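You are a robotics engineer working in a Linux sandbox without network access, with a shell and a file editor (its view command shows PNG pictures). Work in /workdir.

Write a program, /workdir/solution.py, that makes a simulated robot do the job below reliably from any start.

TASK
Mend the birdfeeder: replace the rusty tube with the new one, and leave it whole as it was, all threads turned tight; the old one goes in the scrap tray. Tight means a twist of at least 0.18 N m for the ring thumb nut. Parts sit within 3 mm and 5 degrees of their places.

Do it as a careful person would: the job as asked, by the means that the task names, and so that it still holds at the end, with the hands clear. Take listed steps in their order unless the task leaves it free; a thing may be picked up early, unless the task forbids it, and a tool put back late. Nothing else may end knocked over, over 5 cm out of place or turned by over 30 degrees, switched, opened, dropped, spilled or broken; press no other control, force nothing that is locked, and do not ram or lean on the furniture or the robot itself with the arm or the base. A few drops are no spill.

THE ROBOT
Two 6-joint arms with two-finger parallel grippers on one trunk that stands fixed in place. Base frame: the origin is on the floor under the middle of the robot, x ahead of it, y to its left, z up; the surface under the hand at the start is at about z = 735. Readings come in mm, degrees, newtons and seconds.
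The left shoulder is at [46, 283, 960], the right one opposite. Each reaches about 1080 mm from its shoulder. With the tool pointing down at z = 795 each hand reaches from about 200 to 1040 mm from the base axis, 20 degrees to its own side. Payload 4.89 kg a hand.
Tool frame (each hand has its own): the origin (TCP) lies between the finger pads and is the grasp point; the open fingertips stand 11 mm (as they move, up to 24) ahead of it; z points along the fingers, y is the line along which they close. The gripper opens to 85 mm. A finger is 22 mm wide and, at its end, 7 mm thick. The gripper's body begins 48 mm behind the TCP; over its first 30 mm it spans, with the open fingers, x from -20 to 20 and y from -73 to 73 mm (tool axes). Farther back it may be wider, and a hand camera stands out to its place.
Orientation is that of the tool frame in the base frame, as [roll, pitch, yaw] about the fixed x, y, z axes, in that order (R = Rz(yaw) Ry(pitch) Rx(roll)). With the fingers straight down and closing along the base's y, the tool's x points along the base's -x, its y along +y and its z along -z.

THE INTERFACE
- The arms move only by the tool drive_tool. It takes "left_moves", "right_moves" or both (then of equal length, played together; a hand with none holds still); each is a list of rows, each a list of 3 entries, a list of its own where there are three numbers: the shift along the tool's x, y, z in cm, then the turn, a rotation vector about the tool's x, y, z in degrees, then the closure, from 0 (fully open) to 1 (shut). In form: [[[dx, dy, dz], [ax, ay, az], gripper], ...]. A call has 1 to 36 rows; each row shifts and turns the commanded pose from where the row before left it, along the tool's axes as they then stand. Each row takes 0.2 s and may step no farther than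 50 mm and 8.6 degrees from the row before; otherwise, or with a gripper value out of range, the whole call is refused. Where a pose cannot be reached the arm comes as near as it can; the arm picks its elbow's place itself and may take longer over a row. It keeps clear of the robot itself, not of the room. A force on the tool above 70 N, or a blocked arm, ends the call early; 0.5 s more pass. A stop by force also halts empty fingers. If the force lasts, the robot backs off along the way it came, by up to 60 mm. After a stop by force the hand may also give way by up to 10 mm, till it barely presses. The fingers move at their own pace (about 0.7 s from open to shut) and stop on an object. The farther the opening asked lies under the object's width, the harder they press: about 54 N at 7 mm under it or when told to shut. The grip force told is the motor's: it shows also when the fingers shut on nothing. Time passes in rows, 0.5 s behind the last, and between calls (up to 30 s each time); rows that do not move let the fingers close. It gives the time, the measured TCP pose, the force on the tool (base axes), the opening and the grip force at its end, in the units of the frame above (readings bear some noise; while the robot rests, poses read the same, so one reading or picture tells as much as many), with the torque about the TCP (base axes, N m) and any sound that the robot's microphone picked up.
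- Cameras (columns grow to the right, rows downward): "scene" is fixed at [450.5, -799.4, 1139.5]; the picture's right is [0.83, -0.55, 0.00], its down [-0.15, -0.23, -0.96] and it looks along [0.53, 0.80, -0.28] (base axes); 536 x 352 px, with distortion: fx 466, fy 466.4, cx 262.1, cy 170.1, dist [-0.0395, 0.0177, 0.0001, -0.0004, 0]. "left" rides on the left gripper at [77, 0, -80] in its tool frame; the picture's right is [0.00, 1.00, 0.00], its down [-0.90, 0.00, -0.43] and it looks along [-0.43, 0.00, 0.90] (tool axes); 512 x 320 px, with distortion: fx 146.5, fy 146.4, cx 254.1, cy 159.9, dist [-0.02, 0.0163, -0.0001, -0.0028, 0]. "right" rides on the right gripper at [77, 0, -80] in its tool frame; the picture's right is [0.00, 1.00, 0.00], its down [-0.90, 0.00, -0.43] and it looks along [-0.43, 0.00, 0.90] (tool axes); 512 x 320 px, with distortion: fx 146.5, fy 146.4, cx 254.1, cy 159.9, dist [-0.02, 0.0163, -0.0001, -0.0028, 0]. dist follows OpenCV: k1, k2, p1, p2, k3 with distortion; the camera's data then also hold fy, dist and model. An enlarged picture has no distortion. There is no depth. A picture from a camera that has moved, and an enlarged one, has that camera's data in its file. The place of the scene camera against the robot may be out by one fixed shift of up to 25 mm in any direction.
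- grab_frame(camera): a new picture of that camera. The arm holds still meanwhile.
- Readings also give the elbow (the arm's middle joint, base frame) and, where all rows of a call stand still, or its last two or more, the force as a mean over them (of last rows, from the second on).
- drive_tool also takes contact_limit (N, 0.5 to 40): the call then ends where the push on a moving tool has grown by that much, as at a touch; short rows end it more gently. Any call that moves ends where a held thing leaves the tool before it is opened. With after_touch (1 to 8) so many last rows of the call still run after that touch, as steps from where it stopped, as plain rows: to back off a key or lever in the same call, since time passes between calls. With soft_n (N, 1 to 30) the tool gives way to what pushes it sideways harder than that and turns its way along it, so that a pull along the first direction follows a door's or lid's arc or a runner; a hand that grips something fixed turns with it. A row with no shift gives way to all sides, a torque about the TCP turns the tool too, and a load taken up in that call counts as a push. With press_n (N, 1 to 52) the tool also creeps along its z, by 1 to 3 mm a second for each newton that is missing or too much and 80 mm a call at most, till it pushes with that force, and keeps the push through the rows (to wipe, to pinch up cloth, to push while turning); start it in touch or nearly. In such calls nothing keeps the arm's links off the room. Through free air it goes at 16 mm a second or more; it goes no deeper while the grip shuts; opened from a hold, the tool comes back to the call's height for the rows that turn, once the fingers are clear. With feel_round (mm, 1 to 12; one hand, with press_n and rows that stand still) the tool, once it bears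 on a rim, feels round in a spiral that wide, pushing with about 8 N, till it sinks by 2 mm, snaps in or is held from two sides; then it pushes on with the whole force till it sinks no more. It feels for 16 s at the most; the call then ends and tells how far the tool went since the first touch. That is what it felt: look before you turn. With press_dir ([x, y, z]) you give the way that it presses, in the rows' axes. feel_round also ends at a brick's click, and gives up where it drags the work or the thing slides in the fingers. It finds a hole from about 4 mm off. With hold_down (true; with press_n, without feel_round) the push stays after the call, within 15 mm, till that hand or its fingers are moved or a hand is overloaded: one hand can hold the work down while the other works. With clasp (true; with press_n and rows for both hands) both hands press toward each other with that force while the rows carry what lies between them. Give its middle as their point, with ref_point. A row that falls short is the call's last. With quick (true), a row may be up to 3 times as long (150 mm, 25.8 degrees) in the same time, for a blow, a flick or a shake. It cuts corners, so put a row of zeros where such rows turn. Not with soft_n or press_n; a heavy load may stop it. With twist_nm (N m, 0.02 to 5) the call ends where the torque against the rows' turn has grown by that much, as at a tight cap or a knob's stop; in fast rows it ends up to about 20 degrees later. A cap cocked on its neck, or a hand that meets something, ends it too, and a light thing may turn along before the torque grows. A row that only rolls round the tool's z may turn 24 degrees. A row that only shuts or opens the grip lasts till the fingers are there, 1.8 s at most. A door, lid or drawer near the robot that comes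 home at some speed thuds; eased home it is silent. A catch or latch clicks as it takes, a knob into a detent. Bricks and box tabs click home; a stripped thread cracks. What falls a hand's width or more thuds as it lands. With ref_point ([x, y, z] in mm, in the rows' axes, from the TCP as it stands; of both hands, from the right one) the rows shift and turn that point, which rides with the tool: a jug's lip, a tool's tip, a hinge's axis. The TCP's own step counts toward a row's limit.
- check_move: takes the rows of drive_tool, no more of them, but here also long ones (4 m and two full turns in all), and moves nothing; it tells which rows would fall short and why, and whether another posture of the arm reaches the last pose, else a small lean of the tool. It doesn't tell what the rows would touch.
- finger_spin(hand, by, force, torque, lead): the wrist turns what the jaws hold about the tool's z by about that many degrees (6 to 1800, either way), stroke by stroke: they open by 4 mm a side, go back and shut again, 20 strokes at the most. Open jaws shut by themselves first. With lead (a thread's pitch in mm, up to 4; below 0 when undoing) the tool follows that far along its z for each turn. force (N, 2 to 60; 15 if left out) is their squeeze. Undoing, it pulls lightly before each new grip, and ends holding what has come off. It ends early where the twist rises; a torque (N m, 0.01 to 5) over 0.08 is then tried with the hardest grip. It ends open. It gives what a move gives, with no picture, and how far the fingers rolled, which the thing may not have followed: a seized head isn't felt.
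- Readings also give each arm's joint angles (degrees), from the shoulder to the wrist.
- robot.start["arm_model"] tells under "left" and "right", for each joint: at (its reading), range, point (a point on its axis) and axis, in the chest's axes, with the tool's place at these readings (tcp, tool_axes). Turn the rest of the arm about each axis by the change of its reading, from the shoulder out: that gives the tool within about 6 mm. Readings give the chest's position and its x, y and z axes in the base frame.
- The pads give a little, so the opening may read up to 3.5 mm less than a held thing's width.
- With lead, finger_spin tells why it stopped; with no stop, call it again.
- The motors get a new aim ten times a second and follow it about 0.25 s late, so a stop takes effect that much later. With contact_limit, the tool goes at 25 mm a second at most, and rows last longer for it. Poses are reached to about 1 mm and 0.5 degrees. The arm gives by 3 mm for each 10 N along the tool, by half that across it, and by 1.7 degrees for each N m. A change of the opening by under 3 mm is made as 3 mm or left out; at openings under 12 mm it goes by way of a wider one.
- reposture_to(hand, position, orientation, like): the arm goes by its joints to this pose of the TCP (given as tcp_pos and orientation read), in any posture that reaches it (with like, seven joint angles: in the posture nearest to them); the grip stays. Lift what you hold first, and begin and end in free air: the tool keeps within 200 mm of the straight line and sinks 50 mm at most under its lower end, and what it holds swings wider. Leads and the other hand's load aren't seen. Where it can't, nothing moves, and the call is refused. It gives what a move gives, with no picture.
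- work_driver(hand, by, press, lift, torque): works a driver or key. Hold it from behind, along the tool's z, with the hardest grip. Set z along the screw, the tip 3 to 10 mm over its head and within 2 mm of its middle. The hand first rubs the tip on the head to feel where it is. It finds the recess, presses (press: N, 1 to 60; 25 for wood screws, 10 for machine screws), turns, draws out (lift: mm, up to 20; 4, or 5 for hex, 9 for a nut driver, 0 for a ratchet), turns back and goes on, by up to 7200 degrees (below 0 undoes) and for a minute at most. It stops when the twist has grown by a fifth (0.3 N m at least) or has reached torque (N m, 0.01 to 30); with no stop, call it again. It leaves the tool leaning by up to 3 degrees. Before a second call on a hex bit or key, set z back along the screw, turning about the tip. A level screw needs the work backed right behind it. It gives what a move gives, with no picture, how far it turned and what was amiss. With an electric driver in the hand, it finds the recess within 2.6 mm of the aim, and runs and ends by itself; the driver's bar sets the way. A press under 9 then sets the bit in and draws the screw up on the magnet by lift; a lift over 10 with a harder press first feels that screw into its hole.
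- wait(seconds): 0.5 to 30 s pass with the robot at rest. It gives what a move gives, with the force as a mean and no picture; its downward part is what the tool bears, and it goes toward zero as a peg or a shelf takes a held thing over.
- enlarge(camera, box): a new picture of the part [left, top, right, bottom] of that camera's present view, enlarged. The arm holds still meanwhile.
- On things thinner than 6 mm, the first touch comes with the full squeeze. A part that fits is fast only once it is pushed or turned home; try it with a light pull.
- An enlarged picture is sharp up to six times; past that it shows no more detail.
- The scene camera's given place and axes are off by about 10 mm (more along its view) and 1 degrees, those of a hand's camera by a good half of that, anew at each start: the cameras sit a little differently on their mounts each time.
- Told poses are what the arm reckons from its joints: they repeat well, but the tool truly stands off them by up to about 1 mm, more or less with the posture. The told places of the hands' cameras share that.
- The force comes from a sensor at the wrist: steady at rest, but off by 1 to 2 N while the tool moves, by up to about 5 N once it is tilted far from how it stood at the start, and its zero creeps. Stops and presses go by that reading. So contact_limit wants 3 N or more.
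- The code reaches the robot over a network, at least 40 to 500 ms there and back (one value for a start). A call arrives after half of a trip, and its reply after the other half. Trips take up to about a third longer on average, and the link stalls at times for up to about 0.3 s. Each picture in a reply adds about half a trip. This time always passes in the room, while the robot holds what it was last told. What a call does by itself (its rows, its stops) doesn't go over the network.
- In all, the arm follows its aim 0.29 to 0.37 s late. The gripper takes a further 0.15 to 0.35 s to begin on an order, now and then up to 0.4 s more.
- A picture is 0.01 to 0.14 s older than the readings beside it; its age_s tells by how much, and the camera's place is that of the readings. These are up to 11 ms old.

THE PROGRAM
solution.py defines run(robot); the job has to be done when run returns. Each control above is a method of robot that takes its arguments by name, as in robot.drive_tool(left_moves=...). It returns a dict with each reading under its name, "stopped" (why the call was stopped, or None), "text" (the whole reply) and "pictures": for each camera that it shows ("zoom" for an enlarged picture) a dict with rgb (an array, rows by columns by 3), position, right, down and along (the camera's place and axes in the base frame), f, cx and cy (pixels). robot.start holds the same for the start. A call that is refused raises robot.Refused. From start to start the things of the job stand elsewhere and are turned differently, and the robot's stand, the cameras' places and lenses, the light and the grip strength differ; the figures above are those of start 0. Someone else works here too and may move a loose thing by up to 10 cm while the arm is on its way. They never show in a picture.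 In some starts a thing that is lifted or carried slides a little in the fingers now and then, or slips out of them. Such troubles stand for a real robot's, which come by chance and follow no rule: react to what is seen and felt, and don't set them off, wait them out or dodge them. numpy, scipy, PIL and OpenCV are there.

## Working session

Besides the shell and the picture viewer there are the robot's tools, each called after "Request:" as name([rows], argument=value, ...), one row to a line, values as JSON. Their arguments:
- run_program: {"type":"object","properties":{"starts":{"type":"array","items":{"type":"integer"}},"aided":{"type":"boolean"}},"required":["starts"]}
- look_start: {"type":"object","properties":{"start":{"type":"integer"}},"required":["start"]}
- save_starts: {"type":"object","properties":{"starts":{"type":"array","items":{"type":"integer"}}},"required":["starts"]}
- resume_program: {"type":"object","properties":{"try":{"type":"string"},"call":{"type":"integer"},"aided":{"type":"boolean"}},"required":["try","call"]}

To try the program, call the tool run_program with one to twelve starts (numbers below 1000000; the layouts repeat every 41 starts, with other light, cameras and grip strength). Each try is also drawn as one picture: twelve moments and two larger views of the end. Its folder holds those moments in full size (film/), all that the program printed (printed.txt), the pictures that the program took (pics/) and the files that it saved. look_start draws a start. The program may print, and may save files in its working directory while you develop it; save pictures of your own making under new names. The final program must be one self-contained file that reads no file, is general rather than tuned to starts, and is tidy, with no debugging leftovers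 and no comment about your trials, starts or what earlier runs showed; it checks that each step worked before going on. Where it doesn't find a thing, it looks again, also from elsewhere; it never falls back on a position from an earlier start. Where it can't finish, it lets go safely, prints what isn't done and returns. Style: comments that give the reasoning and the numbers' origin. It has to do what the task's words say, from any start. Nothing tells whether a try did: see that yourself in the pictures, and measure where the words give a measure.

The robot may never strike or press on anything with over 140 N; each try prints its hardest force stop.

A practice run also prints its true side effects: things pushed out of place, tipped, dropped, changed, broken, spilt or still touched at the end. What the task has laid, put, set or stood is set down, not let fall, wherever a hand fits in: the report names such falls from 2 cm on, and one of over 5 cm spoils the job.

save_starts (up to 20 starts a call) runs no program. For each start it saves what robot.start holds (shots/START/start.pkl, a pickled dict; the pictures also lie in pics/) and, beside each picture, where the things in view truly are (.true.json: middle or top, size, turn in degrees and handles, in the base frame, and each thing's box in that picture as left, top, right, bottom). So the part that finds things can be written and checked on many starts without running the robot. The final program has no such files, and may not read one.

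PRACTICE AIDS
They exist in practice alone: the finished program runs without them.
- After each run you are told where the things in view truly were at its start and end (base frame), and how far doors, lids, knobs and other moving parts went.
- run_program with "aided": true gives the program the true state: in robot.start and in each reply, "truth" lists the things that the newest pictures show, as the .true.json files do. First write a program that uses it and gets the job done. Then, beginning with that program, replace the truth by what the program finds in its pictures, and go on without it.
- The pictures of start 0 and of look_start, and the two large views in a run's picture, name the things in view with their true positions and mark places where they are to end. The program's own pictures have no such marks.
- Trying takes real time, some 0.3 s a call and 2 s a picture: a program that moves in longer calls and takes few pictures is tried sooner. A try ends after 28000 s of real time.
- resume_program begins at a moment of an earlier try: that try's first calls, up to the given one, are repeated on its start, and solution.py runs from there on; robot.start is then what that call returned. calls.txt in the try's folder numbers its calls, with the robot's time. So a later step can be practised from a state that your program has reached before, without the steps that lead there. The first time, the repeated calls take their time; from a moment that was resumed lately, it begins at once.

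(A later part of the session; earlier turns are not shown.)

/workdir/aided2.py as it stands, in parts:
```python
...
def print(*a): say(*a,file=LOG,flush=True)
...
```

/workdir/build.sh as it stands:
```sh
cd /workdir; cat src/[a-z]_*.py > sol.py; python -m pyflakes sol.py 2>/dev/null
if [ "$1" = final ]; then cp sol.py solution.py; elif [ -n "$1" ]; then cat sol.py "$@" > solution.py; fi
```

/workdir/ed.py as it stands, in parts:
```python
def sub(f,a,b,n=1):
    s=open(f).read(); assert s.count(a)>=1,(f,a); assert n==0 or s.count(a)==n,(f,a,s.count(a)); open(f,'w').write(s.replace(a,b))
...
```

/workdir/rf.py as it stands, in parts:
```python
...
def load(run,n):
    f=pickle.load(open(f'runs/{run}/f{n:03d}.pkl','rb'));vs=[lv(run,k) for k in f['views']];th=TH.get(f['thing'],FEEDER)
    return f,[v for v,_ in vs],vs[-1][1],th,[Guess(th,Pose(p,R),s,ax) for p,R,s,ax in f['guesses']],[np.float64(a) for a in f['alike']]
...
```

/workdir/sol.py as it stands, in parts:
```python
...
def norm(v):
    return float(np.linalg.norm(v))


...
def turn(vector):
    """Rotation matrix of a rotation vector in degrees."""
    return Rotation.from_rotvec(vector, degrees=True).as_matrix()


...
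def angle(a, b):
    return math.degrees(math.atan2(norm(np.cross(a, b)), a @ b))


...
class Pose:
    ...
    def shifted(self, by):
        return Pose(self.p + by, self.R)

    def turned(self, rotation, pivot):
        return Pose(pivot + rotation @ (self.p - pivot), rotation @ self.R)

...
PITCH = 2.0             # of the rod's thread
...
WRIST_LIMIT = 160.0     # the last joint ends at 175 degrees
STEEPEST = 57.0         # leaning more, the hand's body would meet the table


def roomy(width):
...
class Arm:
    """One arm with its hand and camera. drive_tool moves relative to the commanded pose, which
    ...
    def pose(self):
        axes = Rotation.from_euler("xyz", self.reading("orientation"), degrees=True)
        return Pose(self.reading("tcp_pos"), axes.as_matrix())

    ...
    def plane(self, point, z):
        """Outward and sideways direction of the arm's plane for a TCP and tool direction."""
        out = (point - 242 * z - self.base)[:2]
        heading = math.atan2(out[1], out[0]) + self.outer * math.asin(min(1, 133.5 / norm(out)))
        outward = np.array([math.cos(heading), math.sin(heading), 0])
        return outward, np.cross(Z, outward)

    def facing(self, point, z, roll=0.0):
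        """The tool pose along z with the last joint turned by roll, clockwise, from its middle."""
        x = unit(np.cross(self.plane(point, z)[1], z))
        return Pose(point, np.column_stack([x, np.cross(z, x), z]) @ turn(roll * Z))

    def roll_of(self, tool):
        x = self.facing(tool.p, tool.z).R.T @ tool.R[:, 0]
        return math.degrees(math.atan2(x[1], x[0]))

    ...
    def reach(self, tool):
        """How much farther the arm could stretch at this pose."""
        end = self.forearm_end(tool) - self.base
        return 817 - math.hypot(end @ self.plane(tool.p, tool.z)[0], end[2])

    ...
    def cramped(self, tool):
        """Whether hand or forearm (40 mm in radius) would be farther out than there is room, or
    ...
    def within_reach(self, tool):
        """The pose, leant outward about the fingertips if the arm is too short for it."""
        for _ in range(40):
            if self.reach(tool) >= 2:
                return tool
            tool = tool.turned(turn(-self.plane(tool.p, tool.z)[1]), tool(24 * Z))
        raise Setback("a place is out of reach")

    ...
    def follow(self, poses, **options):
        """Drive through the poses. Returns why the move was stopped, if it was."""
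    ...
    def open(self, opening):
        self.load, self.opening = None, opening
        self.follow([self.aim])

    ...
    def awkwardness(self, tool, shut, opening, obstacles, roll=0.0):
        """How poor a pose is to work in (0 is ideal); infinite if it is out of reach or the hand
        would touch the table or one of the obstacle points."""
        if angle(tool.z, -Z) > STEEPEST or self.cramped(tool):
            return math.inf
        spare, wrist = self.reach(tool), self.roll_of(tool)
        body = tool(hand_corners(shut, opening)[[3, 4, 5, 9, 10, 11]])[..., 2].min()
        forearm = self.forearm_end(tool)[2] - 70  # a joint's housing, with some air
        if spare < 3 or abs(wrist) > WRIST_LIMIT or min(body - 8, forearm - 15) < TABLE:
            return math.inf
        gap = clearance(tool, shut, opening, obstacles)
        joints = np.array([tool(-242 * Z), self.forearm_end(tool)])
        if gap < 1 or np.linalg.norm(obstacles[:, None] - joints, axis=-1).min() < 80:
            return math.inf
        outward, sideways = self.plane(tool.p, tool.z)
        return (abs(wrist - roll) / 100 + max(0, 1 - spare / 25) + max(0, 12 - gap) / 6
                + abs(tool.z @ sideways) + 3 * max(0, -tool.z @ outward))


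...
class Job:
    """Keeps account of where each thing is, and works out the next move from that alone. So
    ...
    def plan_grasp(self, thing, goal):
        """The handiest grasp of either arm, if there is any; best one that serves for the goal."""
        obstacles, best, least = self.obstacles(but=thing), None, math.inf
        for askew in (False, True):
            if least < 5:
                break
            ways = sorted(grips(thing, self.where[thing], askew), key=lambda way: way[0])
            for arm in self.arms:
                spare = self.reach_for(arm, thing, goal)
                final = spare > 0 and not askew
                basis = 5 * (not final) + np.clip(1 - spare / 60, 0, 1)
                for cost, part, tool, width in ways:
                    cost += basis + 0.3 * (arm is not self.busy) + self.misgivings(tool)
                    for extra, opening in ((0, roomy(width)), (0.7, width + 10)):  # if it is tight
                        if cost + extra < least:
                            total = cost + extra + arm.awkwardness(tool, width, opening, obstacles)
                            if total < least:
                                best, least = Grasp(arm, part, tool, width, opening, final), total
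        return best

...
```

```bash
cd /workdir && sed -n 420,900p src/d_job.py
```

```text
        held = arm.pose.inverse() @ self.where[thing]
        held = held.turned(aligning(held.R @ hold.R[:, 1], Y), held(hold.p))
        self.pick(arm, thing, held.shifted(Y * (hold.inverse().p[1] - held.p[1])))
        if thing is NUT and self.on_rod(arm):
            self.unscrew(arm)
        elif not grasp.final and not self.on_rod(arm):  # it may lie under the dish's rim
            arm.probe(arm.path(arm.aim @ Pose(-25 * Z), 5), 6)
        self.rise(arm)
        return True

    def moved(self, arm, thing, spread, slack):
        """Measure a thing anew. Returns whether it is off by more than the slack, in mm or in
        thirds of that in degrees, so that the grasp has to be planned again."""
        before = self.where[thing]
        # In the dish, or askew and close up, one picture tells less than the four that found it.
        if thing in self.strays() or before.tilt > 10 and spread < 10:
            return False
        if thing in self.stacked:
            self.see_dish(arm)
        if (thing is NUT or thing not in self.stacked) and not self.see(arm, thing, spread):
            raise Setback(f"the {thing.name} is not where it was")
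        now = self.where[thing]
        if norm(now.p - before.p) < slack and norm(turn_of(now.R @ before.R.T)) < 3 * slack:
            return False
        self.doubts += 1
        if self.doubts % 3 == 0:
            raise Setback(f"the pictures disagree about the {thing.name}")
        return True

    def tip_roof(self):
        """An upturned roof stands on its knob, or rests on knob and edge, and can only be taken
        where its edge is raised. A fingertip presses it down on the side that faces away from a
        hand. Returns whether there was a way to do so."""
        lying, others = self.where[ROOF], self.obstacles(but=ROOF)
        knob, top = ROOF.width / 2, on_table(lying(ROOF.height * Z))
        slope = math.degrees(math.atan2(ROOF.height - 2, ROOF.radius - knob))  # the edge is 2 thick
        level = Pose(top + ROOF.height * Z, turn(180 * X))
        for heading in (0, 30, -30, 60, -60, 90, -90, 120, -120):
            side = turn(heading * Z) @ X
            self.where[ROOF] = level.turned(turn(slope * np.cross(Z, side)), top + knob * side)
            x, y, z = self.where[ROOF].inverse()(others).T
            if np.any((np.hypot(x, y) < ROOF.radius) & (abs(z + 10) < 12)):
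                continue  # the edge would come down on something
            # The whole fingertip is on the roof. It aims 14 mm over the table: the roof stops it.
            point = on_table(lying.p + (ROOF.radius - 13) * unit(side - lying.z * (side @ lying.z)))
            arm = self.arm_for(point)
            tool = arm.facing(point + (14 + fingertip(12)) * Z, -Z)
            if arm.awkwardness(tool, 12, 12, others) < math.inf and self.plan_grasp(ROOF, point):
                self.use(arm)
                self.moving, arm.opening = ROOF, 12
                self.travel(arm, tool)
                arm.move(tool.shifted(55 * Z))
                arm.probe(arm.path(tool, 3))
                # The pad does not slide, so from the touch on it goes out with the tipping roof.
                arm.probe(arm.path(tool.shifted(13 * side), 2), 10)
                return True
        self.where[ROOF] = lying
        return False

    def pick(self, arm, thing, held):
        arm.load, self.doubts = Load(thing, held, arm.opening), 0
        self.forget(thing)

    def forget(self, thing):
        self.where.pop(thing, None)
        if thing in self.stacked:
            self.stacked.remove(thing)

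    def on_rod(self, arm):
        """Whether the rod is in the load."""
        return self.off_rod(arm.carried) < 6 and arm.carried.p[2] < TABLE + ROD_TOP + 1

    def withdraw(self, arm):
        """Draw the open fingers back off whatever is between them."""
        if self.aloft(arm, arm.aim).p[2] > arm.aim.p[2]:
            arm.move(arm.aim @ Pose(-45 * Z), 20)

    # ---- setting down

    def plan_release(self, arm, point, tilts=(0,), roll=0.0):
        """The best tool pose that has the load stand on a point, or lean by one of the tilts."""
        load, obstacles = arm.load, self.obstacles()
        choices = []
        for yaw in range(0, 360, 10):
            upright = Pose(point, turn(yaw * Z)) @ load.pose.inverse()
            for tilt in tilts:
                righting = turn_of(aligning(upright.z, -Z))
                tool = upright.turned(turn(tilt * righting / max(norm(righting), 1e-6)), point)
                tool = tool.shifted(Z * (point[2] - arm.lowest(tool)))
                cost = arm.awkwardness(tool, load.width, roomy(load.width), obstacles, roll)
                drop = (tool @ load.pose)(load.thing.points)[:, 2].min() - point[2]
                choices.append((cost + tilt / 10 + drop / 3, tool))
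        cost, tool = min(choices, key=lambda choice: choice[0])
        return tool if cost < math.inf else None

    def free_spots(self, thing, arms):
        """Places of bare table with room for a thing and the fingers, the handiest first."""
        free = ~grown(~grown(self.free, 3), 3)
        room = cv2.distanceTransform(free.astype(np.uint8), cv2.DIST_L2, 5) * CELL
        for other, pose in self.where.items():
            away = np.linalg.norm((GRID - pose.p)[..., :2], axis=-1)
            room = np.minimum(room, away - other.radius)
        dish = self.where[DISH].p
        # Near the feeder and on the robot's side of it, with 55 mm to spare where that can be.
        cost = (np.linalg.norm(GRID - dish + 60 * X, axis=-1)
                + 10 * np.maximum(0, thing.size + 55 - room))
        cost[room < thing.size + 15] = np.inf
        for index in np.argsort(cost[::3, ::3], axis=None)[:400]:
            cell = np.unravel_index(index, cost[::3, ::3].shape)
            spot = GRID[::3, ::3][cell]
            tools = [(arm, arm.facing(spot + 200 * Z, -Z)) for arm in arms]
            if cost[::3, ::3][cell] < np.inf and all(arm.reach(tool) > 40 and not arm.cramped(tool)
                                                     for arm, tool in tools):
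                yield spot

    def park(self, arm, for_both=False):
        """Stand the load on free table."""
        thing = arm.load.thing
        for _ in range(4):
            spot = next(self.free_spots(thing, self.arms if for_both else [arm]), None)
            if spot is None:
                break
            if self.set_down(arm, spot):
                return
            self.free &= np.linalg.norm(GRID - spot, axis=-1) > thing.size + 20
        raise Trouble(f"there is no free place for the {thing.name}")

    def set_down(self, arm, point):
        """Lower the load onto a point till it is felt to stand, let go and look at it. Returns
        False, still holding it, if something is in the way."""
        thing = arm.load.thing
        # It settles on its foot from a tilt short of tipping; else it is laid down as it comes.
        tilts = (*np.arange(0, 0.85 * thing.tipping, 7), 90, 150)
        tool = self.plan_release(arm, point, tilts)
        if tool is None:
            return False
        self.travel(arm, tool)
        arm.move(tool.shifted(80 * Z))  # over the tallest loose thing, a tube
        self.see_load(arm)
        tool = self.plan_release(arm, point, tilts)
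        if tool is None:
            return False
        arm.move(tool.shifted(80 * Z))
        heights = [*np.arange(75, 9, -5.0), *np.arange(8, -12, -2.0)]
        touched = arm.probe([tool.shifted(height * Z) for height in heights])
        slack = 7 + 0.2 * thing.size * (arm.carried.tilt > 5)  # an odd grip is less exact
        if touched and arm.pose.p[2] - tool.p[2] > slack:
            self.see_load(arm)  # the part may only have slid down in the fingers
            if arm.lowest(arm.pose) - point[2] > slack:
                return False
        pose = arm.carried
        if pose.tilt < thing.tipping:
            pose = Pose([*pose.p[:2], point[2]], aligning(pose.z, Z) @ pose.R)
        self.where[thing] = pose
        arm.release()
        self.withdraw(arm)
        if not self.see(arm, thing, 6):
            raise Setback(f"the {thing.name} does not stand where it was set down")
        return True

    def scrap(self, arm):
        """Stand the old tube in the middle of the tray."""
        tool = self.plan_release(arm, self.where[TRAY].p + TRAY_FLOOR * Z)
        if tool is not None:
            self.travel(arm, tool)
            if not self.see(arm, TRAY, 10) and not self.see(arm, TRAY, 50):
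                raise Trouble("the scrap tray is no longer where it stood")
            self.set_down(arm, self.where[TRAY].p + TRAY_FLOOR * Z)

    def scrapped(self):
        if OLD_TUBE not in self.where:
            return False
        x, y, z = self.where[TRAY].inverse()(self.where[OLD_TUBE](OLD_TUBE.middle))
        return abs(x) < 40 and abs(y) < 65 and z < 48

    # ---- building up

    def over_rod(self, arm, height):
        """The tool pose, nearest to the present one, that has the load upright on the rod's
        axis with its foot at a height."""
        part = arm.aim @ arm.load.pose
        part = Pose(self.where[DISH].p + height * Z, aligning(part.z, Z) @ part.R)
        return part @ arm.load.pose.inverse()

    def centre(self, arm, height):
        """Bring the load onto the rod's axis. Load and dish are measured by the same camera
        from the same pose, so the arm's own errors drop out."""
        for _ in range(3):
            self.see_dish(arm)
            self.see_load(arm)
            target = self.over_rod(arm, height)
            far = norm(target.p - arm.pose.p) > 5 or angle(target.z, arm.pose.z) > 3
            arm.settle(target)
            if not far:
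                break

    def lower(self, arm, start, end, slow):
        """Feel down the rod, slowly near the given heights. Returns the foot's height."""
        heights = [start]
        while heights[-1] > end:
            near = any(abs(heights[-1] - height) < 8 for height in slow)
            heights.append(heights[-1] - (1.5 if near else 5))
        arm.probe([self.over_rod(arm, height) for height in heights[1:]])
        return arm.carried.p[2] - TABLE

    def put_on(self, arm):
        """Slide the load down the rod to its seat and let go; keep it if the arm cannot."""
        thing, start = arm.load.thing, ROD_TOP + 11
        # The nut meets the thread at the rod's tip, with the wrist wound back for its first turn.
        seat, roll = (NUT.seat + THREAD, -100) if thing is NUT else (thing.seat, 0)
        tool = self.plan_release(arm, self.where[DISH].p + start * Z, roll=roll)
        if tool is None:
            return
        # A nut that fails may have turned unseen in the fingers; only a new grip mends that.
        for _ in range(1 if thing is NUT else 3):
            self.travel(arm, tool)
            self.centre(arm, start)
            if thing is not NEW_TUBE:
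                height = self.lower(arm, start, seat - 6, (ROD_TOP, seat))
            else:  # the socket leaves 1 mm of play, so measure again just over it
                height = self.lower(arm, start, seat + 20, ())
                if height < seat + 24:
                    self.centre(arm, seat + 16)
                    height = self.lower(arm, seat + 16, seat - 6, (seat + 4,))
            if height > seat + 3:
                arm.follow([arm.aim], press_n=8, feel_round=3.5,
                           press_dir=(arm.pose.R.T @ -Z).tolist())
                height = arm.carried.p[2] - TABLE
            if abs(height - seat) < 3 and (thing is not NUT or self.screw_on(arm)):
                self.seat(arm)
                self.withdraw(arm)
                self.check_seat(arm, thing)
                self.tight = thing is NUT
                return
        self.rise(arm)
        raise Setback(f"the {thing.name} does not go on the rod")

    def seat(self, arm):
        """Let go of the load on the rod."""
        thing, part = arm.load.thing, arm.carried
        self.stacked.append(thing)
        self.where[thing] = Pose([*self.where[DISH].p[:2], part.p[2]], aligning(part.z, Z) @ part.R)
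        arm.release()

    def check_seat(self, arm, thing):
        """The picture must show the thing on its seat, within the 3 mm that are asked."""
        self.see_dish(arm)
        seat = self.where[thing] = Pose(self.seat_of(thing).p, self.where[thing].R)
        view = arm.look(seat(thing.middle), 1.2 * thing.size + 15)
        guess = Guess(thing, seat, (0.7, 0.7, 4, 0, 0, 10 * (thing is NUT)))
        pose, match = fit([view], [guess], self.alike(thing))
        if match < SURE / 2 or norm(pose.p - seat.p) > 3:
            raise Setback(f"the {thing.name} is not seen on its seat")

    # ---- the thread

    def twist(self, arm, by, rate, **options):
        """Turn the held nut clockwise about its own axis, following the thread's lead. Returns
        why the turn was stopped, if it was."""
        # Centred in the hand, the turn is a pure roll, which may go three times as fast.
        centred = norm(arm.load.pose.p[:2]) < 1 and angle(arm.aim.z, -Z) < 1
        legs = math.ceil(abs(by) / 65)
        for _ in range(legs):
            # The nut is never quite centred, and a pull of 7 N drags or lifts the dish. So before
            # each leg the hand gives way, as far as that pull bends it (0.3 mm a newton).
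            pull = np.minimum(arm.reading("wrist_force"), (math.inf, math.inf, 0))
            start = arm.aim.shifted(0.3 * pull * (norm(pull) > 2))
            axis, pivot = (start.z, start.p) if centred else (-Z, start(arm.load.pose.p))
            angles = np.linspace(0, by / legs, math.ceil(abs(by) / legs / rate) + 1)
            stopped = arm.follow([start.turned(turn(a * axis), pivot)
                                  .shifted(axis * PITCH * a / 360) for a in angles], **options)
            if stopped:
                return stopped
        return None

    @staticmethod
    def threaded(arm):
        """Whether the nut resists a light pull."""
        return arm.probe([arm.aim.shifted(height * Z) for height in (1, 2, 3, 4, 5)])

    def regrip(self, arm, roll):
        """Let go of the ring, roll the wrist by half a turn or none, and take it again, centred."""
        self.seat(arm)
        nut = Pose(self.where[NUT].p, aligning(-arm.pose.z, Z) @ arm.pose.R @ DOWN)
        self.where[NUT] = nut  # the pads have laid the ring flat, so they tell its heading
        arm.follow([arm.aim @ Pose(0 * Z, turn(share * roll * Z)) for share in (0.5, 1)])
        view = self.see_dish(arm)
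        nut, match = fit([view], [Guess(NUT, self.where[NUT], (0, 0, 2, 0, 0, 0))], [])
        if match < SURE / 2:
            raise Setback("the nut is not seen on the rod")
        tool = Pose(nut(Z * (NUT.grip + fingertip(NUT.width) - NUT.bite)),
                    nut.R @ DOWN @ turn(roll * Z))
        arm.settle(tool)
        if not arm.close(NUT.width):
            arm.open(roomy(NUT.width))
            raise Setback("the fingers missed the nut's ring")
        self.pick(arm, NUT, arm.within_reach(tool).inverse() @ nut)

    def unscrew(self, arm):
        """Undo the held nut half a turn at a time, till it follows a light pull."""
        self.tight = False
        self.twist(arm, -12, 4)  # break it loose gently, so that the dish stays put
        for _ in range(16):      # twice the half turns that the thread is long
            self.twist(arm, -WRIST_LIMIT - arm.roll_of(arm.aim), 23)
            if not self.threaded(arm):
                return
            self.regrip(arm, 180)
        raise Trouble("the nut does not come off")

    def screw_on(self, arm):
        """Run the nut down and tighten it. Returns False, with the nut free again, if its thread
        does not take or binds before the nut is down."""
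        for stroke in range(16):
            gap = arm.carried.p[2] - TABLE - NUT.seat
            # A twist stop comes late in fast rows, so the last turn is made slowly.
            snug = self.twist(arm, WRIST_LIMIT - arm.roll_of(arm.aim), 6 if gap < 2.5 else 23,
                              twist_nm=0.1)
            if snug and arm.carried.p[2] - TABLE - NUT.seat > 2.5:
                self.unscrew(arm)
                return False
            if stroke == 0 and not self.threaded(arm):
                return False
            # The second tightening is the check: a tight nut resists within 5 degrees.
            if snug and self.tighten(arm, 30) and self.tighten(arm, 5):
                return True
            if arm.roll_of(arm.aim) > 30:
                self.regrip(arm, -180)
        raise Trouble("the nut does not come tight")

    def tighten(self, arm, most):
        """Turn slowly, by so many degrees at most. Returns whether the twist reached TIGHT. The
        stop goes by how much the twist grows, so it starts from a new grip, where there is none."""
        self.regrip(arm, -180 * (arm.roll_of(arm.aim) > WRIST_LIMIT - most))
        return "torque" in (self.twist(arm, most, 1, twist_nm=TIGHT) or "")

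    # ---- the whole

    def prepare(self):
        """Find the things and calibrate both hand cameras, before anything is touched."""
        self.survey()
        # The arm that is better placed for the feeder comes last, and so stays there.
        for arm in sorted(self.arms, key=lambda arm: self.reach_for(arm, NUT, self.where[DISH].p)):
            # A second try starts from where the first has moved the feeder's place to.
            if not (self.calibrate(arm) or self.calibrate(arm)):
                raise Trouble(f"the {arm.side} camera does not show the feeder clearly")
        self.find(NEW_TUBE, self.where[DISH].p + 200 * Y)
        self.prepared = True

    def next_part(self):
        """The part that goes on the rod next; None if something has to come off first."""
        count = len(self.stacked)
        return WHOLE[count] if count < len(WHOLE) and self.stacked == WHOLE[:count] else None

    def to_do(self):
        """Things to move, the most pressing first; a later one only if no hand gets at those."""
        for thing in (OLD_TUBE, *WHOLE):
            if thing in self.where:
                continue
            if thing in (BEAD, NUT) and ROOF in self.stacked:  # the roof may hide it
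                return self.stacked[-1:]
            if not self.find(thing, self.where[DISH].p):
                raise Trouble(f"the {thing.name} is nowhere to be seen")
        if self.strays():  # the parts over them may have to come off to get at them
            return self.strays() + self.stacked[-1:]
        if self.stacked == WHOLE and self.tight:
            return [] if self.scrapped() else [OLD_TUBE]
        if self.next_part() is None:
            return self.stacked[-1:]
        return [self.next_part() if self.scrapped() else OLD_TUBE]

    def bring(self, thing, grasp):
        """Move a thing on: to the tray, onto the rod if its turn has come, or to free table."""
        arm = grasp.arm
        due = thing is self.next_part() and self.scrapped() and self.strays() in ([], [thing])
        if self.take(thing, grasp):
            if grasp.final and thing is OLD_TUBE:
                self.scrap(arm)
            elif grasp.final and due:
                self.put_on(arm)
            if arm.load:  # after a poor grip, where either arm can take it properly
                self.park(arm, for_both=not grasp.final)

    def goal(self, thing):
        if thing is OLD_TUBE:
            return self.where[TRAY].p
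        return self.where[DISH if thing is self.next_part() else thing].p

    def work(self):
        """Move one part at a time till all is as asked. Ten moves do it if nothing goes wrong."""
        for _ in range(60):
            try:
                if self.step():
                    return
            except Setback as setback:
                print(f"Trying again: {setback}.")
        raise Trouble("too many moves went wrong")

    def step(self):
        """Make the next move. Returns whether the job is done."""
        if not self.prepared:
            self.prepare()
        if self.moving:
            self.recover(self.busy, self.moving)
            self.moving = None
        things = self.to_do()
        if not things:
            self.confirm(OLD_TUBE)
            return self.scrapped()
        for thing in things:
            grasp = self.plan_grasp(thing, self.goal(thing))
            if grasp:
                self.use(grasp.arm)
                self.moving = thing
                self.bring(thing, grasp)
                self.moving = None
                return False
        if things[0] is ROOF and self.where[ROOF].tilt > 120 and self.tip_roof():
            return False
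        raise Trouble(f"the {things[0].name} lies where no hand gets at it")

    def confirm(self, thing):
        """Look whether a loose thing is where it was left, and if not, find it."""
        middle = self.where[thing](thing.middle)
        arm = self.arm_for(middle)
        if not (self.hover(arm, middle, HIGH, SLANT * thing.mesh) and self.see(arm, thing, 10)):
            self.find(thing, middle)

    def let_go(self, arm):
        """Empty the hand without letting anything fall, and draw it back."""
        if arm.load and self.on_rod(arm):
            self.seat(arm)
        elif arm.load:
            with contextlib.suppress(Setback):
                self.park(arm)
        self.withdraw(arm)

    def recover(self, arm, thing):
        """After a setback, find the thing again, and the loose parts that it may have hit."""
        self.let_go(arm)
        near = self.where[thing].p if thing in self.where else arm.pose(40 * Z)
        self.find(thing, near)
        places = [near, self.where[thing].p] if thing in self.where else [near]
        for other in WHOLE:
            if other is not thing and other in self.where and other not in self.stacked:
                middle = self.where[other](other.middle)
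                if min(norm((middle - place)[:2]) for place in places) < 120:
                    self.confirm(other)

    def undone(self):
        steps = [f"put on the {thing.name}" for count, thing in enumerate(WHOLE, 1)
                 if self.stacked[:count] != WHOLE[:count]]
        steps += ["tighten the nut"] * (not self.tight)
        return ["scrap the rusty tube"] * (not self.scrapped()) + steps


def run(robot):
    """Do the job; whether or not it could be finished, end with both hands empty and clear."""
    job = Job(robot)
    try:
        job.work()
        print("Done: the feeder is whole with its new tube, and the rusty one is in the tray.")
    except (Trouble, robot.Refused) as trouble:
        print(f"Stopped: {trouble}. Not done: {', '.join(job.undone())}.")
    try:
        if job.busy:
            job.let_go(job.busy)
        job.retire()
    except (Trouble, robot.Refused) as trouble:
        print(f"The hands could not be cleared: {trouble}.")
```

```bash
cd /workdir && cat ed.py && cat dev.py && cat rch.py && cat lg.sh && diff <(cat src/[a-z]_*.py) final_v3.py && cmp solution.py final_v3.py && echo same
```

```text
def sub(f,a,b,n=1):
    s=open(f).read(); assert s.count(a)>=1,(f,a); assert n==0 or s.count(a)==n,(f,a,s.count(a)); open(f,'w').write(s.replace(a,b))
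def between(f,a,b,new):
    s=open(f).read(); i=s.index(a); j=s.index(b,i) if b else len(s); open(f,'w').write(s[:i]+new+s[j:])
A,B,C,D=['/workdir/src/'+n for n in('a_head.py','b_vision.py','c_arm.py','d_job.py')]


# ======================= DEV HOOKS (not in the final file)
import pickle as _pk, sys as _sys, traceback as _tb
_LOG=open('log.txt','w');_T={};_N=[0];_F=[0]
import time as _time
np.set_printoptions(precision=1,suppress=True,linewidth=200)
def _log(*a): print(*a,file=_LOG,flush=True)
_TN={COLLAR:'brass collar',ROOF:'feeder roof',BEAD:'spacer bead',NUT:'ring thumb nut',OLD_TUBE:'rusty tube',NEW_TUBE:'new tube',DISH:'birdfeeder dish',TRAY:'scrap tray',FEEDER:'birdfeeder dish'}
def _who():
    f=_sys._getframe(2);n=[]
    while f:
        k=f.f_code.co_name
        if k not in('follow','glide','run','_run','w','<module>','<lambda>','bring','_fit','_follow','_look','drive_tool','unmoved','<genexpr>','work') and f.f_globals is globals(): n.append(k)
        f=f.f_back
    return '<'.join(n[:3])
class _Spy:
    def __init__(s,r): s.r=r;s.start=r.start;s.Refused=r.Refused
    def drive_tool(s,**k):
        rep=s.r.drive_tool(**k);h='left' if 'left_moves' in k else 'right';g=lambda n:rep[h+'_'+n]
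        heard=[l for l in rep['text'].split('\n') if 'heard' in l or 'felt' in l or 'since' in l]
        _log(f"{rep['time_s']:6.1f} {h[0]} {_who():28s} n{len(k[h+'_moves'])}",np.array(g('tcp_pos')),np.array(g('orientation')),'F',np.array(g('wrist_force')),'Mz',g('moment')[2],'w',g('width'),g('gripper_force'),'j',g('joint angles')[6],(rep['stopped'] or '')[11:100],*heard)
        return rep
    def enlarge(s,**k):
        rep=s.r.enlarge(**k);s.pic=rep['pictures']['zoom']
        for t in rep.get('truth') or []: _T[t['name']]=t
        return rep
_look0=Arm.look
def _look(self,point,radius):
    v=_look0(self,point,radius);_N[0]+=1;v.n=_N[0]
    _pk.dump(dict(pic=self.robot.pic,tint=self.tint,mount=self.mount,p=self.pose.p,R=self.pose.R,w=self.reading('width'),truth=dict(_T),who=_who(),point=point),open(f'v{v.n:03d}.pkl','wb'))
    return v
Arm.look=_look
def _wrap(f):
    def _fit(views,guess,*a):
        _t0=_time.process_time();pose,m=f(views,guess,*a);_F[0]+=1
        _pk.dump(dict(views=[v.n for v in views],thing=guess[0].thing.name,guesses=[(g.pose.p,g.pose.R,g.spread.sum(0),g.axes) for g in guess],alike=[np.float32(x) for x in a[0]],pose=(pose.p,pose.R),m=m,who=_who(),cpu=_time.process_time()-_t0),open(f'f{_F[0]:03d}.pkl','wb'))
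        th=(guess[0] if isinstance(guess,list) else guess).thing;t=_T.get(_TN[th]);e=''
        if t:
            c=pose(th.middle)-t['centre']
            e=f"err {c[:2] if th in(DISH,FEEDER,TRAY) else c} true tilt {t['tilt']} yaw {t['yaw']}"
        _log(f"         FIT v{views[0].n}+{len(views)-1} {_who()} {th.name} {pose.p} tilt {pose.tilt:.1f} yaw {math.degrees(math.atan2(pose.R[1,0],pose.R[0,0])):.0f} match {m:.2f}",e,f"#{_F[0]}")
        return pose,m
    return _fit
fit=_wrap(fit)
_print=print
def print(*a,**k):
    if k: return _print(*a,**k)
    _log('PRINT',*a);_print(*a)
_run0=run
def run(robot):
    try: _run0(_Spy(robot))
    except Exception: _tb.print_exc(file=_LOG);_tb.print_exc(limit=-3)
import pickle,glob,types
from sol import *
np.set_printoptions(precision=1,suppress=True,linewidth=170)
st=pickle.load(open(sorted(glob.glob('shots/*/start.pkl'))[0],'rb'))
job=Job(types.SimpleNamespace(start=st))
for F in ((850,0),(850,-50),(850,50),(852,0),(800,0)):
    p=on_table(F)
    print(F,[(th.name[:6],[round(job.reach_for(a,th,p),1) for a in job.arms]) for th in WHOLE])
    a=job.arms[0]
    print('   left, tool down, TCP z:',[(z,round(a.reach(a.facing(np.array([*F,z*1.]),-Z)),1)) for z in (916,924,936.5)])
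cs=np.array([pickle.load(open(f,'rb'))['chest position'] for f in glob.glob('shots/*/start.pkl')]);print('chest',cs.min(0),cs.max(0),len(cs))
# usage: lg.sh run from to
awk -v a=$2 -v b=$3 '{ if ($1+0>0) t=$1+0; if (t>=a && t<=b) print }' runs/$1/log.txt | sed -E 's/ +/ /g; s/\(left hand\)|\(right hand\)//; s/the force on the tool changed.*/TOUCH/; s/true tilt/tt/; s/ring thumb nut/nut/; s/spacer bead/bead/; s/brass collar/collar/; s/\[ /[/g' | cut -c1-190
same
```

```bash
cd /workdir && cp -r src src_v6 && python - <<'EOF'
from ed import *
sub(C,'''STEEPEST = 57.0         # leaning more, the hand's body would meet the table
''','''STEEPEST = 57.0         # leaning more, the hand's body would meet the table
STRETCH = 12.0          # reach that may be missing: a lean of 3 degrees makes up for it
''')
sub(C,'''        """The pose, leant outward about the fingertips if the arm is too short for it."""
        for _ in range(40):
            if self.reach(tool) >= 2:
                return tool
            tool = tool.turned(turn(-self.plane(tool.p, tool.z)[1]), tool(24 * Z))
''','''        """The pose, leant outward about the fingertips as far as the arm is too short for it.
        Each degree brings the wrist about 4.5 mm nearer."""
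        for _ in range(40):
            missing = 2 - self.reach(tool)
            if missing < 0.1:
                return tool
            lean = min(missing / 4.5, 1)
            tool = tool.turned(turn(-lean * self.plane(tool.p, tool.z)[1]), tool(24 * Z))
''')
sub(C,'''        if angle(tool.z, -Z) > STEEPEST or self.cramped(tool):
            return math.inf
        spare, wrist = self.reach(tool), self.roll_of(tool)
''','''        spare = self.reach(tool)
        if spare < -STRETCH or angle(tool.z, -Z) > STEEPEST or self.cramped(tool):
            return math.inf
        tool = self.within_reach(tool)
        wrist = self.roll_of(tool)
''')
sub(C,'''        if spare < 3 or abs(wrist) > WRIST_LIMIT or''','''        if abs(wrist) > WRIST_LIMIT or''')
sub(D,'''                final = spare > 0 and not askew
''','''                final = spare > -STRETCH / 2 and not askew  # the rest is for a grip off centre
''')
sub(D,'''        centred = norm(arm.load.pose.p[:2]) < 1 and angle(arm.aim.z, -Z) < 1
''','''        centred = norm(arm.load.pose.p[:2]) < 1 and angle(arm.aim.z, -Z) < 3
''')
sub(D,'''            stopped = arm.follow([start.turned(turn(a * axis), pivot)
                                  .shifted(axis * PITCH * a / 360) for a in angles], **options)
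''','''            poses = [start.turned(turn(a * axis), pivot).shifted(axis * PITCH * a / 360)
                     for a in angles]
            stopped = arm.follow([arm.within_reach(pose) for pose in poses], **options)
''')
EOF
sh build.sh && cat > t5.py <<'EOF'
import pickle,glob,types
from sol import *
st=pickle.load(open(sorted(glob.glob('shots/*/start.pkl'))[0],'rb'))
job=Job(types.SimpleNamespace(start=st)); a=job.arms[0]
for x in (845,850,852,856,860,865,870,900,950,1000):
  for z in (936.5,1050):
    t=a.facing(np.array([x,0,z]),-Z)
    try:
        w=a.within_reach(t); print(x,z,round(a.reach(t),1),'->',round(a.reach(w),2),'lean',round(angle(w.z,-Z),2))
    except Setback as e: print(x,z,round(a.reach(t),1),e)
EOF
python t5.py
```

```text
845 936.5 6.8 -> 6.75 lean 0.0
845 1050 -30.9 -> 2.32 lean 6.71
850 936.5 2.5 -> 2.46 lean 0.0
850 1050 -35.0 -> 2.23 lean 7.52
852 936.5 0.7 -> 2.12 lean 0.28
852 1050 -36.7 -> 2.39 lean 7.89
856 936.5 -2.7 -> 2.22 lean 1.0
856 1050 -40.0 -> 2.23 lean 8.52
860 936.5 -6.2 -> 2.31 lean 1.72
860 1050 -43.3 -> 2.07 lean 9.16
865 936.5 -10.5 -> 2.24 lean 2.58
865 1050 -47.4 -> 2.05 lean 10.0
870 936.5 -14.8 -> 2.18 lean 3.45
870 1050 -51.6 -> 2.37 lean 10.91
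900 936.5 -40.9 -> 2.25 lean 8.86
900 1050 -76.6 -> 1.91 lean 16.0
950 936.5 -84.9 -> 1.98 lean 18.36
950 1050 -118.9 -> 1.98 lean 25.25
1000 936.5 -129.4 -> 1.98 lean 29.25
1000 1050 -161.9 -> 1.92 lean 35.86
```

```bash
cd /workdir && python - <<'EOF'
from ed import *
sub(C,'about 4.5 mm nearer','about 5 mm nearer')
sub(C,'missing / 4.5','missing / 5')
EOF
cat > short.py <<'EOF'
_reach0=Arm.reach
Arm.reach=lambda self,tool:_reach0(self,tool)-9
EOF
sh build.sh dev.py short.py && python t5.py | head -8; python -c "
for m in (0,8,27): print(m,[n for n in range(7000,7300) if n%41==m])"
```

```text
845 936.5 6.8 -> 6.75 lean 0.0
845 1050 -30.9 -> 1.97 lean 6.64
850 936.5 2.5 -> 2.46 lean 0.0
850 1050 -35.0 -> 1.97 lean 7.47
852 936.5 0.7 -> 1.98 lean 0.25
852 1050 -36.7 -> 1.95 lean 7.8
856 936.5 -2.7 -> 1.94 lean 0.94
856 1050 -40.0 -> 1.97 lean 8.47
0 [7011, 7052, 7093, 7134, 7175, 7216, 7257, 7298]
8 [7019, 7060, 7101, 7142, 7183, 7224, 7265]
27 [7038, 7079, 7120, 7161, 7202, 7243, 7284]
```

Request:
run_program(starts=[5412,3001,191], aided=true)

```text
start 5412: the program ran to its end; ended at 2946 s after 1778 calls; force stops 0; side effects: none; picture: runs/045_start5412/film.png
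truly, at the start (base frame, mm): new tube middle [919.0, 167.0, 771.0], turned -68.0 degrees; feeder roof middle [850.0, 0.0, 844.0], turned -90.0 degrees; spacer bead middle [850.0, 0.0, 866.0], turned -90.0 degrees; ring thumb nut middle [850.0, 0.0, 893.0], turned -90.0 degrees; rusty tube middle [850.0, 0.0, 782.0], turned -90.0 degrees; scrap top [875.0, -290.0, 739.0], turned -90.0 degrees
truly, at the end (base frame, mm): new tube middle [847.0, 2.0, 782.0], turned -113.0 degrees; feeder roof middle [847.0, 2.0, 844.0], turned -146.0 degrees; spacer bead middle [847.0, 2.0, 866.0], turned -94.0 degrees; ring thumb nut middle [847.0, 2.0, 893.0], turned -130.0 degrees; rusty tube middle [875.0, -290.0, 775.0], turned -110.0 degrees; scrap top [875.0, -290.0, 739.0], turned -90.0 degrees
Trying again: the ring thumb nut does not go on the rod.
Trying again: the ring thumb nut does not go on the rod.
Trying again: the ring thumb nut does not go on the rod.
Trying again: the ring thumb nut does not go on the rod.
Trying again: the ring thumb nut does not go on the rod.
Trying again: the ring thumb nut does not go on the rod.
Trying again: the ring thumb nut does not go on the rod.
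Trying again: the ring thumb nut does not go on the rod.
Trying again: the ring thumb nut does not go on the rod.
Trying again: the ring thumb nut does not go on the rod.
Trying again: the ring thumb nut does not go on the rod.
Trying again: the ring thumb nut does not go on the rod.
Trying again: the ring thumb nut is not where it was.
Trying again: the ring thumb nut does not go on the rod.
Trying again: the ring thumb nut does not go on the rod.
Trying again: the ring thumb nut does not go on the rod.
Trying again: the ring thumb nut does not go on the rod.
Trying again: the ring thumb nut does not go on the rod.
Trying again: the ring thumb nut does not go on the rod.
Trying again: the ring thumb nut does not go on the rod.
Trying again: the ring thumb nut does not go on the rod.
Trying again: the ring thumb nut does not go on the rod.
Trying again: the ring thumb nut does not go on the rod.
Trying again: the ring thumb nut does not go on the rod.
Trying again: the ring thumb nut does not go on the rod.
Trying again: the ring thumb nut does not go on the rod.
Trying again: the ring thumb nut does not go on the rod.
Done: the feeder is whole with its new tube, and the rusty one is in the tray.

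start 3001: the program ran to its end; ended at 1077 s after 601 calls; force stops 0; side effects: none; picture: runs/045_start3001/film.png
truly, at the start (base frame, mm): new tube middle [870.0, 153.0, 771.0], turned -167.0 degrees; feeder roof middle [850.0, 0.0, 844.0], turned -90.0 degrees; spacer bead middle [850.0, 0.0, 866.0], turned -90.0 degrees; ring thumb nut middle [850.0, 0.0, 893.0], turned -90.0 degrees; rusty tube middle [850.0, 0.0, 782.0], turned -90.0 degrees; scrap top [875.0, -290.0, 739.0], turned -90.0 degrees; scrap tray middle [875.0, -290.0, 752.0], turned -90.0 degrees
truly, at the end (base frame, mm): new tube middle [844.0, 2.0, 782.0], turned 15.0 degrees; feeder roof middle [844.0, 2.0, 844.0], turned 91.0 degrees; spacer bead middle [845.0, 1.0, 866.0], turned 120.0 degrees; ring thumb nut middle [844.0, 2.0, 893.0], turned 49.0 degrees; rusty tube middle [874.0, -290.0, 775.0], turned -110.0 degrees; scrap top [875.0, -290.0, 739.0], turned -90.0 degrees
Trying again: the ring thumb nut does not go on the rod.
Trying again: the ring thumb nut does not go on the rod.
Trying again: the ring thumb nut does not go on the rod.
Trying again: the ring thumb nut does not go on the rod.
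Done: the feeder is whole with its new tube, and the rusty one is in the tray.

start 191: the program ran to its end; ended at 1978 s after 1296 calls; force stops 0; side effects: none; picture: runs/045_start191/film.png
truly, at the start (base frame, mm): new tube middle [812.0, 223.0, 771.0], turned 29.0 degrees; feeder roof middle [850.0, 0.0, 844.0], turned -90.0 degrees; spacer bead middle [850.0, 0.0, 866.0], turned -90.0 degrees; ring thumb nut middle [850.0, 0.0, 893.0], turned -90.0 degrees; rusty tube middle [850.0, 0.0, 782.0], turned -90.0 degrees; scrap top [875.0, -290.0, 739.0], turned -90.0 degrees; scrap tray middle [875.0, -290.0, 752.0], turned -90.0 degrees; birdfeeder dish middle [850.0, 0.0, 809.0], turned -90.0 degrees
truly, at the end (base frame, mm): new tube middle [842.0, 6.0, 782.0], turned 59.0 degrees; feeder roof middle [842.0, 5.0, 844.0], turned -91.0 degrees; spacer bead middle [841.0, 5.0, 866.0], turned -40.0 degrees; ring thumb nut middle [842.0, 6.0, 893.0], turned -89.0 degrees; rusty tube middle [874.0, -291.0, 775.0], turned -110.0 degrees; scrap top [875.0, -290.0, 739.0], turned -90.0 degrees
Trying again: the ring thumb nut does not go on the rod.
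Trying again: the ring thumb nut does not go on the rod.
Trying again: the ring thumb nut does not go on the rod.
Trying again: the ring thumb nut does not go on the rod.
Trying again: the ring thumb nut does not go on the rod.
Trying again: the ring thumb nut does not go on the rod.
Trying again: the ring thumb nut does not go on the rod.
Trying again: the ring thumb nut does not go on the rod.
Trying again: the ring thumb nut does not go on the rod.
Trying again: the ring thumb nut does not go on the rod.
Trying again: the ring thumb nut does not go on the rod.
Trying again: the ring thumb nut does not go on the rod.
Trying again: the ring thumb nut does not go on the rod.
Trying again: the ring thumb nut does not go on the rod.
Trying again: the ring thumb nut does not go on the rod.
Trying again: the ring thumb nut does not go on the rod.
Trying again: the ring thumb nut does not go on the rod.
Done: the feeder is whole with its new tube, and the rusty one is in the tray.
```

```bash
cd /workdir && grep -n "PRINT" runs/045_start3001/log.txt | head; n=$(grep -n "PRINT" runs/045_start3001/log.txt | head -1 | cut -d: -f1); sed -n "$((n-26)),$((n+1))p" runs/045_start3001/log.txt | sed -E 's/ +/ /g; s/\(left hand\)|\(right hand\)//; s/the force on the tool changed.*/TOUCH/; s/true tilt/tt/; s/ring thumb nut/nut/; s/\[ /[/g' | cut -c1-190
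```

```text
344:PRINT Trying again: the ring thumb nut does not go on the rod.
386:PRINT Trying again: the ring thumb nut does not go on the rod.
427:PRINT Trying again: the ring thumb nut does not go on the rod.
499:PRINT Trying again: the ring thumb nut does not go on the rod.
633:PRINT Done: the feeder is whole with its new tube, and the rusty one is in the tray.
 FIT v88+0 see<moved<take nut [695.1 41.3 735. ] tilt 0.0 yaw 159 match 0.98 err [0.1 0.3 0.1] tt 0 yaw 160.0 #91
 553.8 l close<take<step n1 [694.7 41.1 777.9] [-179.7 0.1 159.7] F [-0.5 0.4 1. ] Mz 0.01 w 6.1 55.0 j 0.0 
 556.9 l move<rise<take n11 [694.5 42. 936.1] [-179.7 0. 159.7] F [-0.6 -0.3 -1. ] Mz 0.0 w 6.1 54.9 j -0.1 
 560.9 l travel<put_on<step n15 [849.5 1.9 936.2] [-178.3 -0.5 -100. ] F [-0.2 -0.2 -0.8] Mz 0.0 w 6.1 54.7 j 99.2 
 FIT v89+0 see_dish<centre<put_on dish [849.8 -0.3 735. ] tilt 0.0 yaw 0 match 0.60 err [-0.2 -0.3] tt 0 yaw -90.0 #92
 FIT v90+0 see_load<centre<put_on nut [851. 1.1 893.3] tilt 1.8 yaw -100 match 1.00 err [0.4 0.4 -0.6] tt 2 yaw -100.0 #93
 FIT v90+0 see_load<centre<put_on nut [850.7 0. 896.4] tilt 3.9 yaw -100 match 1.00 err [-0.1 -2.1 2.4] tt 2 yaw -100.0 #94
 562.9 l move<settle<centre n1 [849. 0.1 936.4] [-178.2 0. -100.1] F [-0.2 0.2 -0.6] Mz 0.0 w 6.1 54.8 j 99.4 
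 565.3 l probe<lower<put_on n10 [849.5 0.5 923.8] [-179.3 -0.2 -100.1] F [2. -1. 0.9] Mz 0.01 w 6.1 54.9 j 99.2 row 8 : TOUCH
 566.6 l twist<screw_on<put_on n10 [849.5 0.4 923.8] [-179.3 -0.2 -100.5] F [0.8 0.4 1.3] Mz -0.03 w 6.1 54.7 j 98.8 row 2 : the torque grew by the amount asked; the commanded pose is now th
 568.3 l twist<unscrew<screw_on n4 [848.6 0.8 923.7] [-179.3 -0.2 -89.8] F [-2.1 -0.8 1. ] Mz -0.81 w 6.5 55.0 j 109.6 
 570.2 l twist<unscrew<screw_on n4 [848.4 0.8 923.6] [-179.8 -0.9 -39.7] F [-1.9 2.2 -2.1] Mz -0.6 w 6.5 55.1 j 159.7 
 571.5 l probe<threaded<unscrew n5 [848.3 -0.2 923.7] [-179.9 -0.9 -39.1] F [0.4 -1. -0.6] Mz -0.29 w 6.1 54.6 j 160.3 row 3 : TOUCH
 573.0 l open<release<seat n1 [848.6 0.9 923.8] [-179.9 -0.9 -39.1] F [-0.6 -0.5 0.3] Mz -0.01 w 39.9 0.1 j 160.2 
 575.6 l regrip<unscrew<screw_on n8 [848.7 0.4 923.9] [179.8 0.9 140.7] F [-0.6 -0.1 0.1] Mz -0.02 w 39.9 0.0 j -19.9 
 FIT v91+0 see_dish<regrip<unscrew dish [848.5 -0.3 735. ] tilt 0.0 yaw 0 match 0.63 err [-0.5 0.7] tt 0 yaw -32.0 #95
 FIT v91+0 regrip<unscrew<screw_on nut [848.5 -0.3 881.6] tilt 0.0 yaw 141 match 1.00 err [-0.5 0.7 0.7] tt 0 yaw -40.0 #96
 577.2 l move<settle<regrip n1 [849. 0.5 924.8] [179.8 0.9 140.8] F [-0.5 -0.1 0. ] Mz 0.0 w 39.9 0.1 j -19.9 
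 578.3 l move<settle<regrip n1 [848.9 0.4 924.8] [179.4 0.7 140.8] F [-0.7 -0.2 0.1] Mz -0.01 w 39.9 0.1 j -19.7 
 579.3 l move<settle<regrip n1 [848.2 -0.1 925. ] [179.4 0.7 140.8] F [-0.6 -0.2 -0.1] Mz 0.0 w 39.9 0.1 j -19.7 
 581.2 l close<regrip<unscrew n1 [848.3 0.3 924.7] [179.9 0.9 140.6] F [-0.4 -0.4 0.1] Mz -0.13 w 6.1 54.8 j -20.1 
 584.2 l twist<unscrew<screw_on n10 [847.7 -0. 924.6] [-179.8 0.9 -160.2] F [-3.2 0.4 0.7] Mz -0.53 w 6.5 54.6 j 39.3 
 586.8 l twist<unscrew<screw_on n4 [846.6 0.6 924.3] [-179.3 -0.1 -100.4] F [-2.8 1.1 0.1] Mz -0.56 w 6.5 54.8 j 99.0 
 588.6 l twist<unscrew<screw_on n4 [847.3 -0.1 924.2] [-179.9 -0.8 -40.6] F [0.2 0.1 0.6] Mz -0.61 w 6.5 54.9 j 158.8 
 591.4 l probe<threaded<unscrew n5 [846.1 0.3 929.5] [-179.8 -0.8 -39.7] F [-0.5 0.1 -0.6] Mz 0.01 w 6.1 54.8 j 159.7 
 592.5 l move<rise<put_on n1 [845.9 0.6 935.7] [-179.6 -1.3 -39.7] F [-0.6 -0.1 -0.9] Mz 0.0 w 6.1 55.0 j 159.7 
PRINT Trying again: the nut does not go on the rod.
 598.5 l travel<set_down<park n24 [693.2 -41.9 936.6] [179.4 0.9 149.9] F [0.2 -0.3 -0.7] Mz -0.01 w 6.1 54.8 j -3.7 
```

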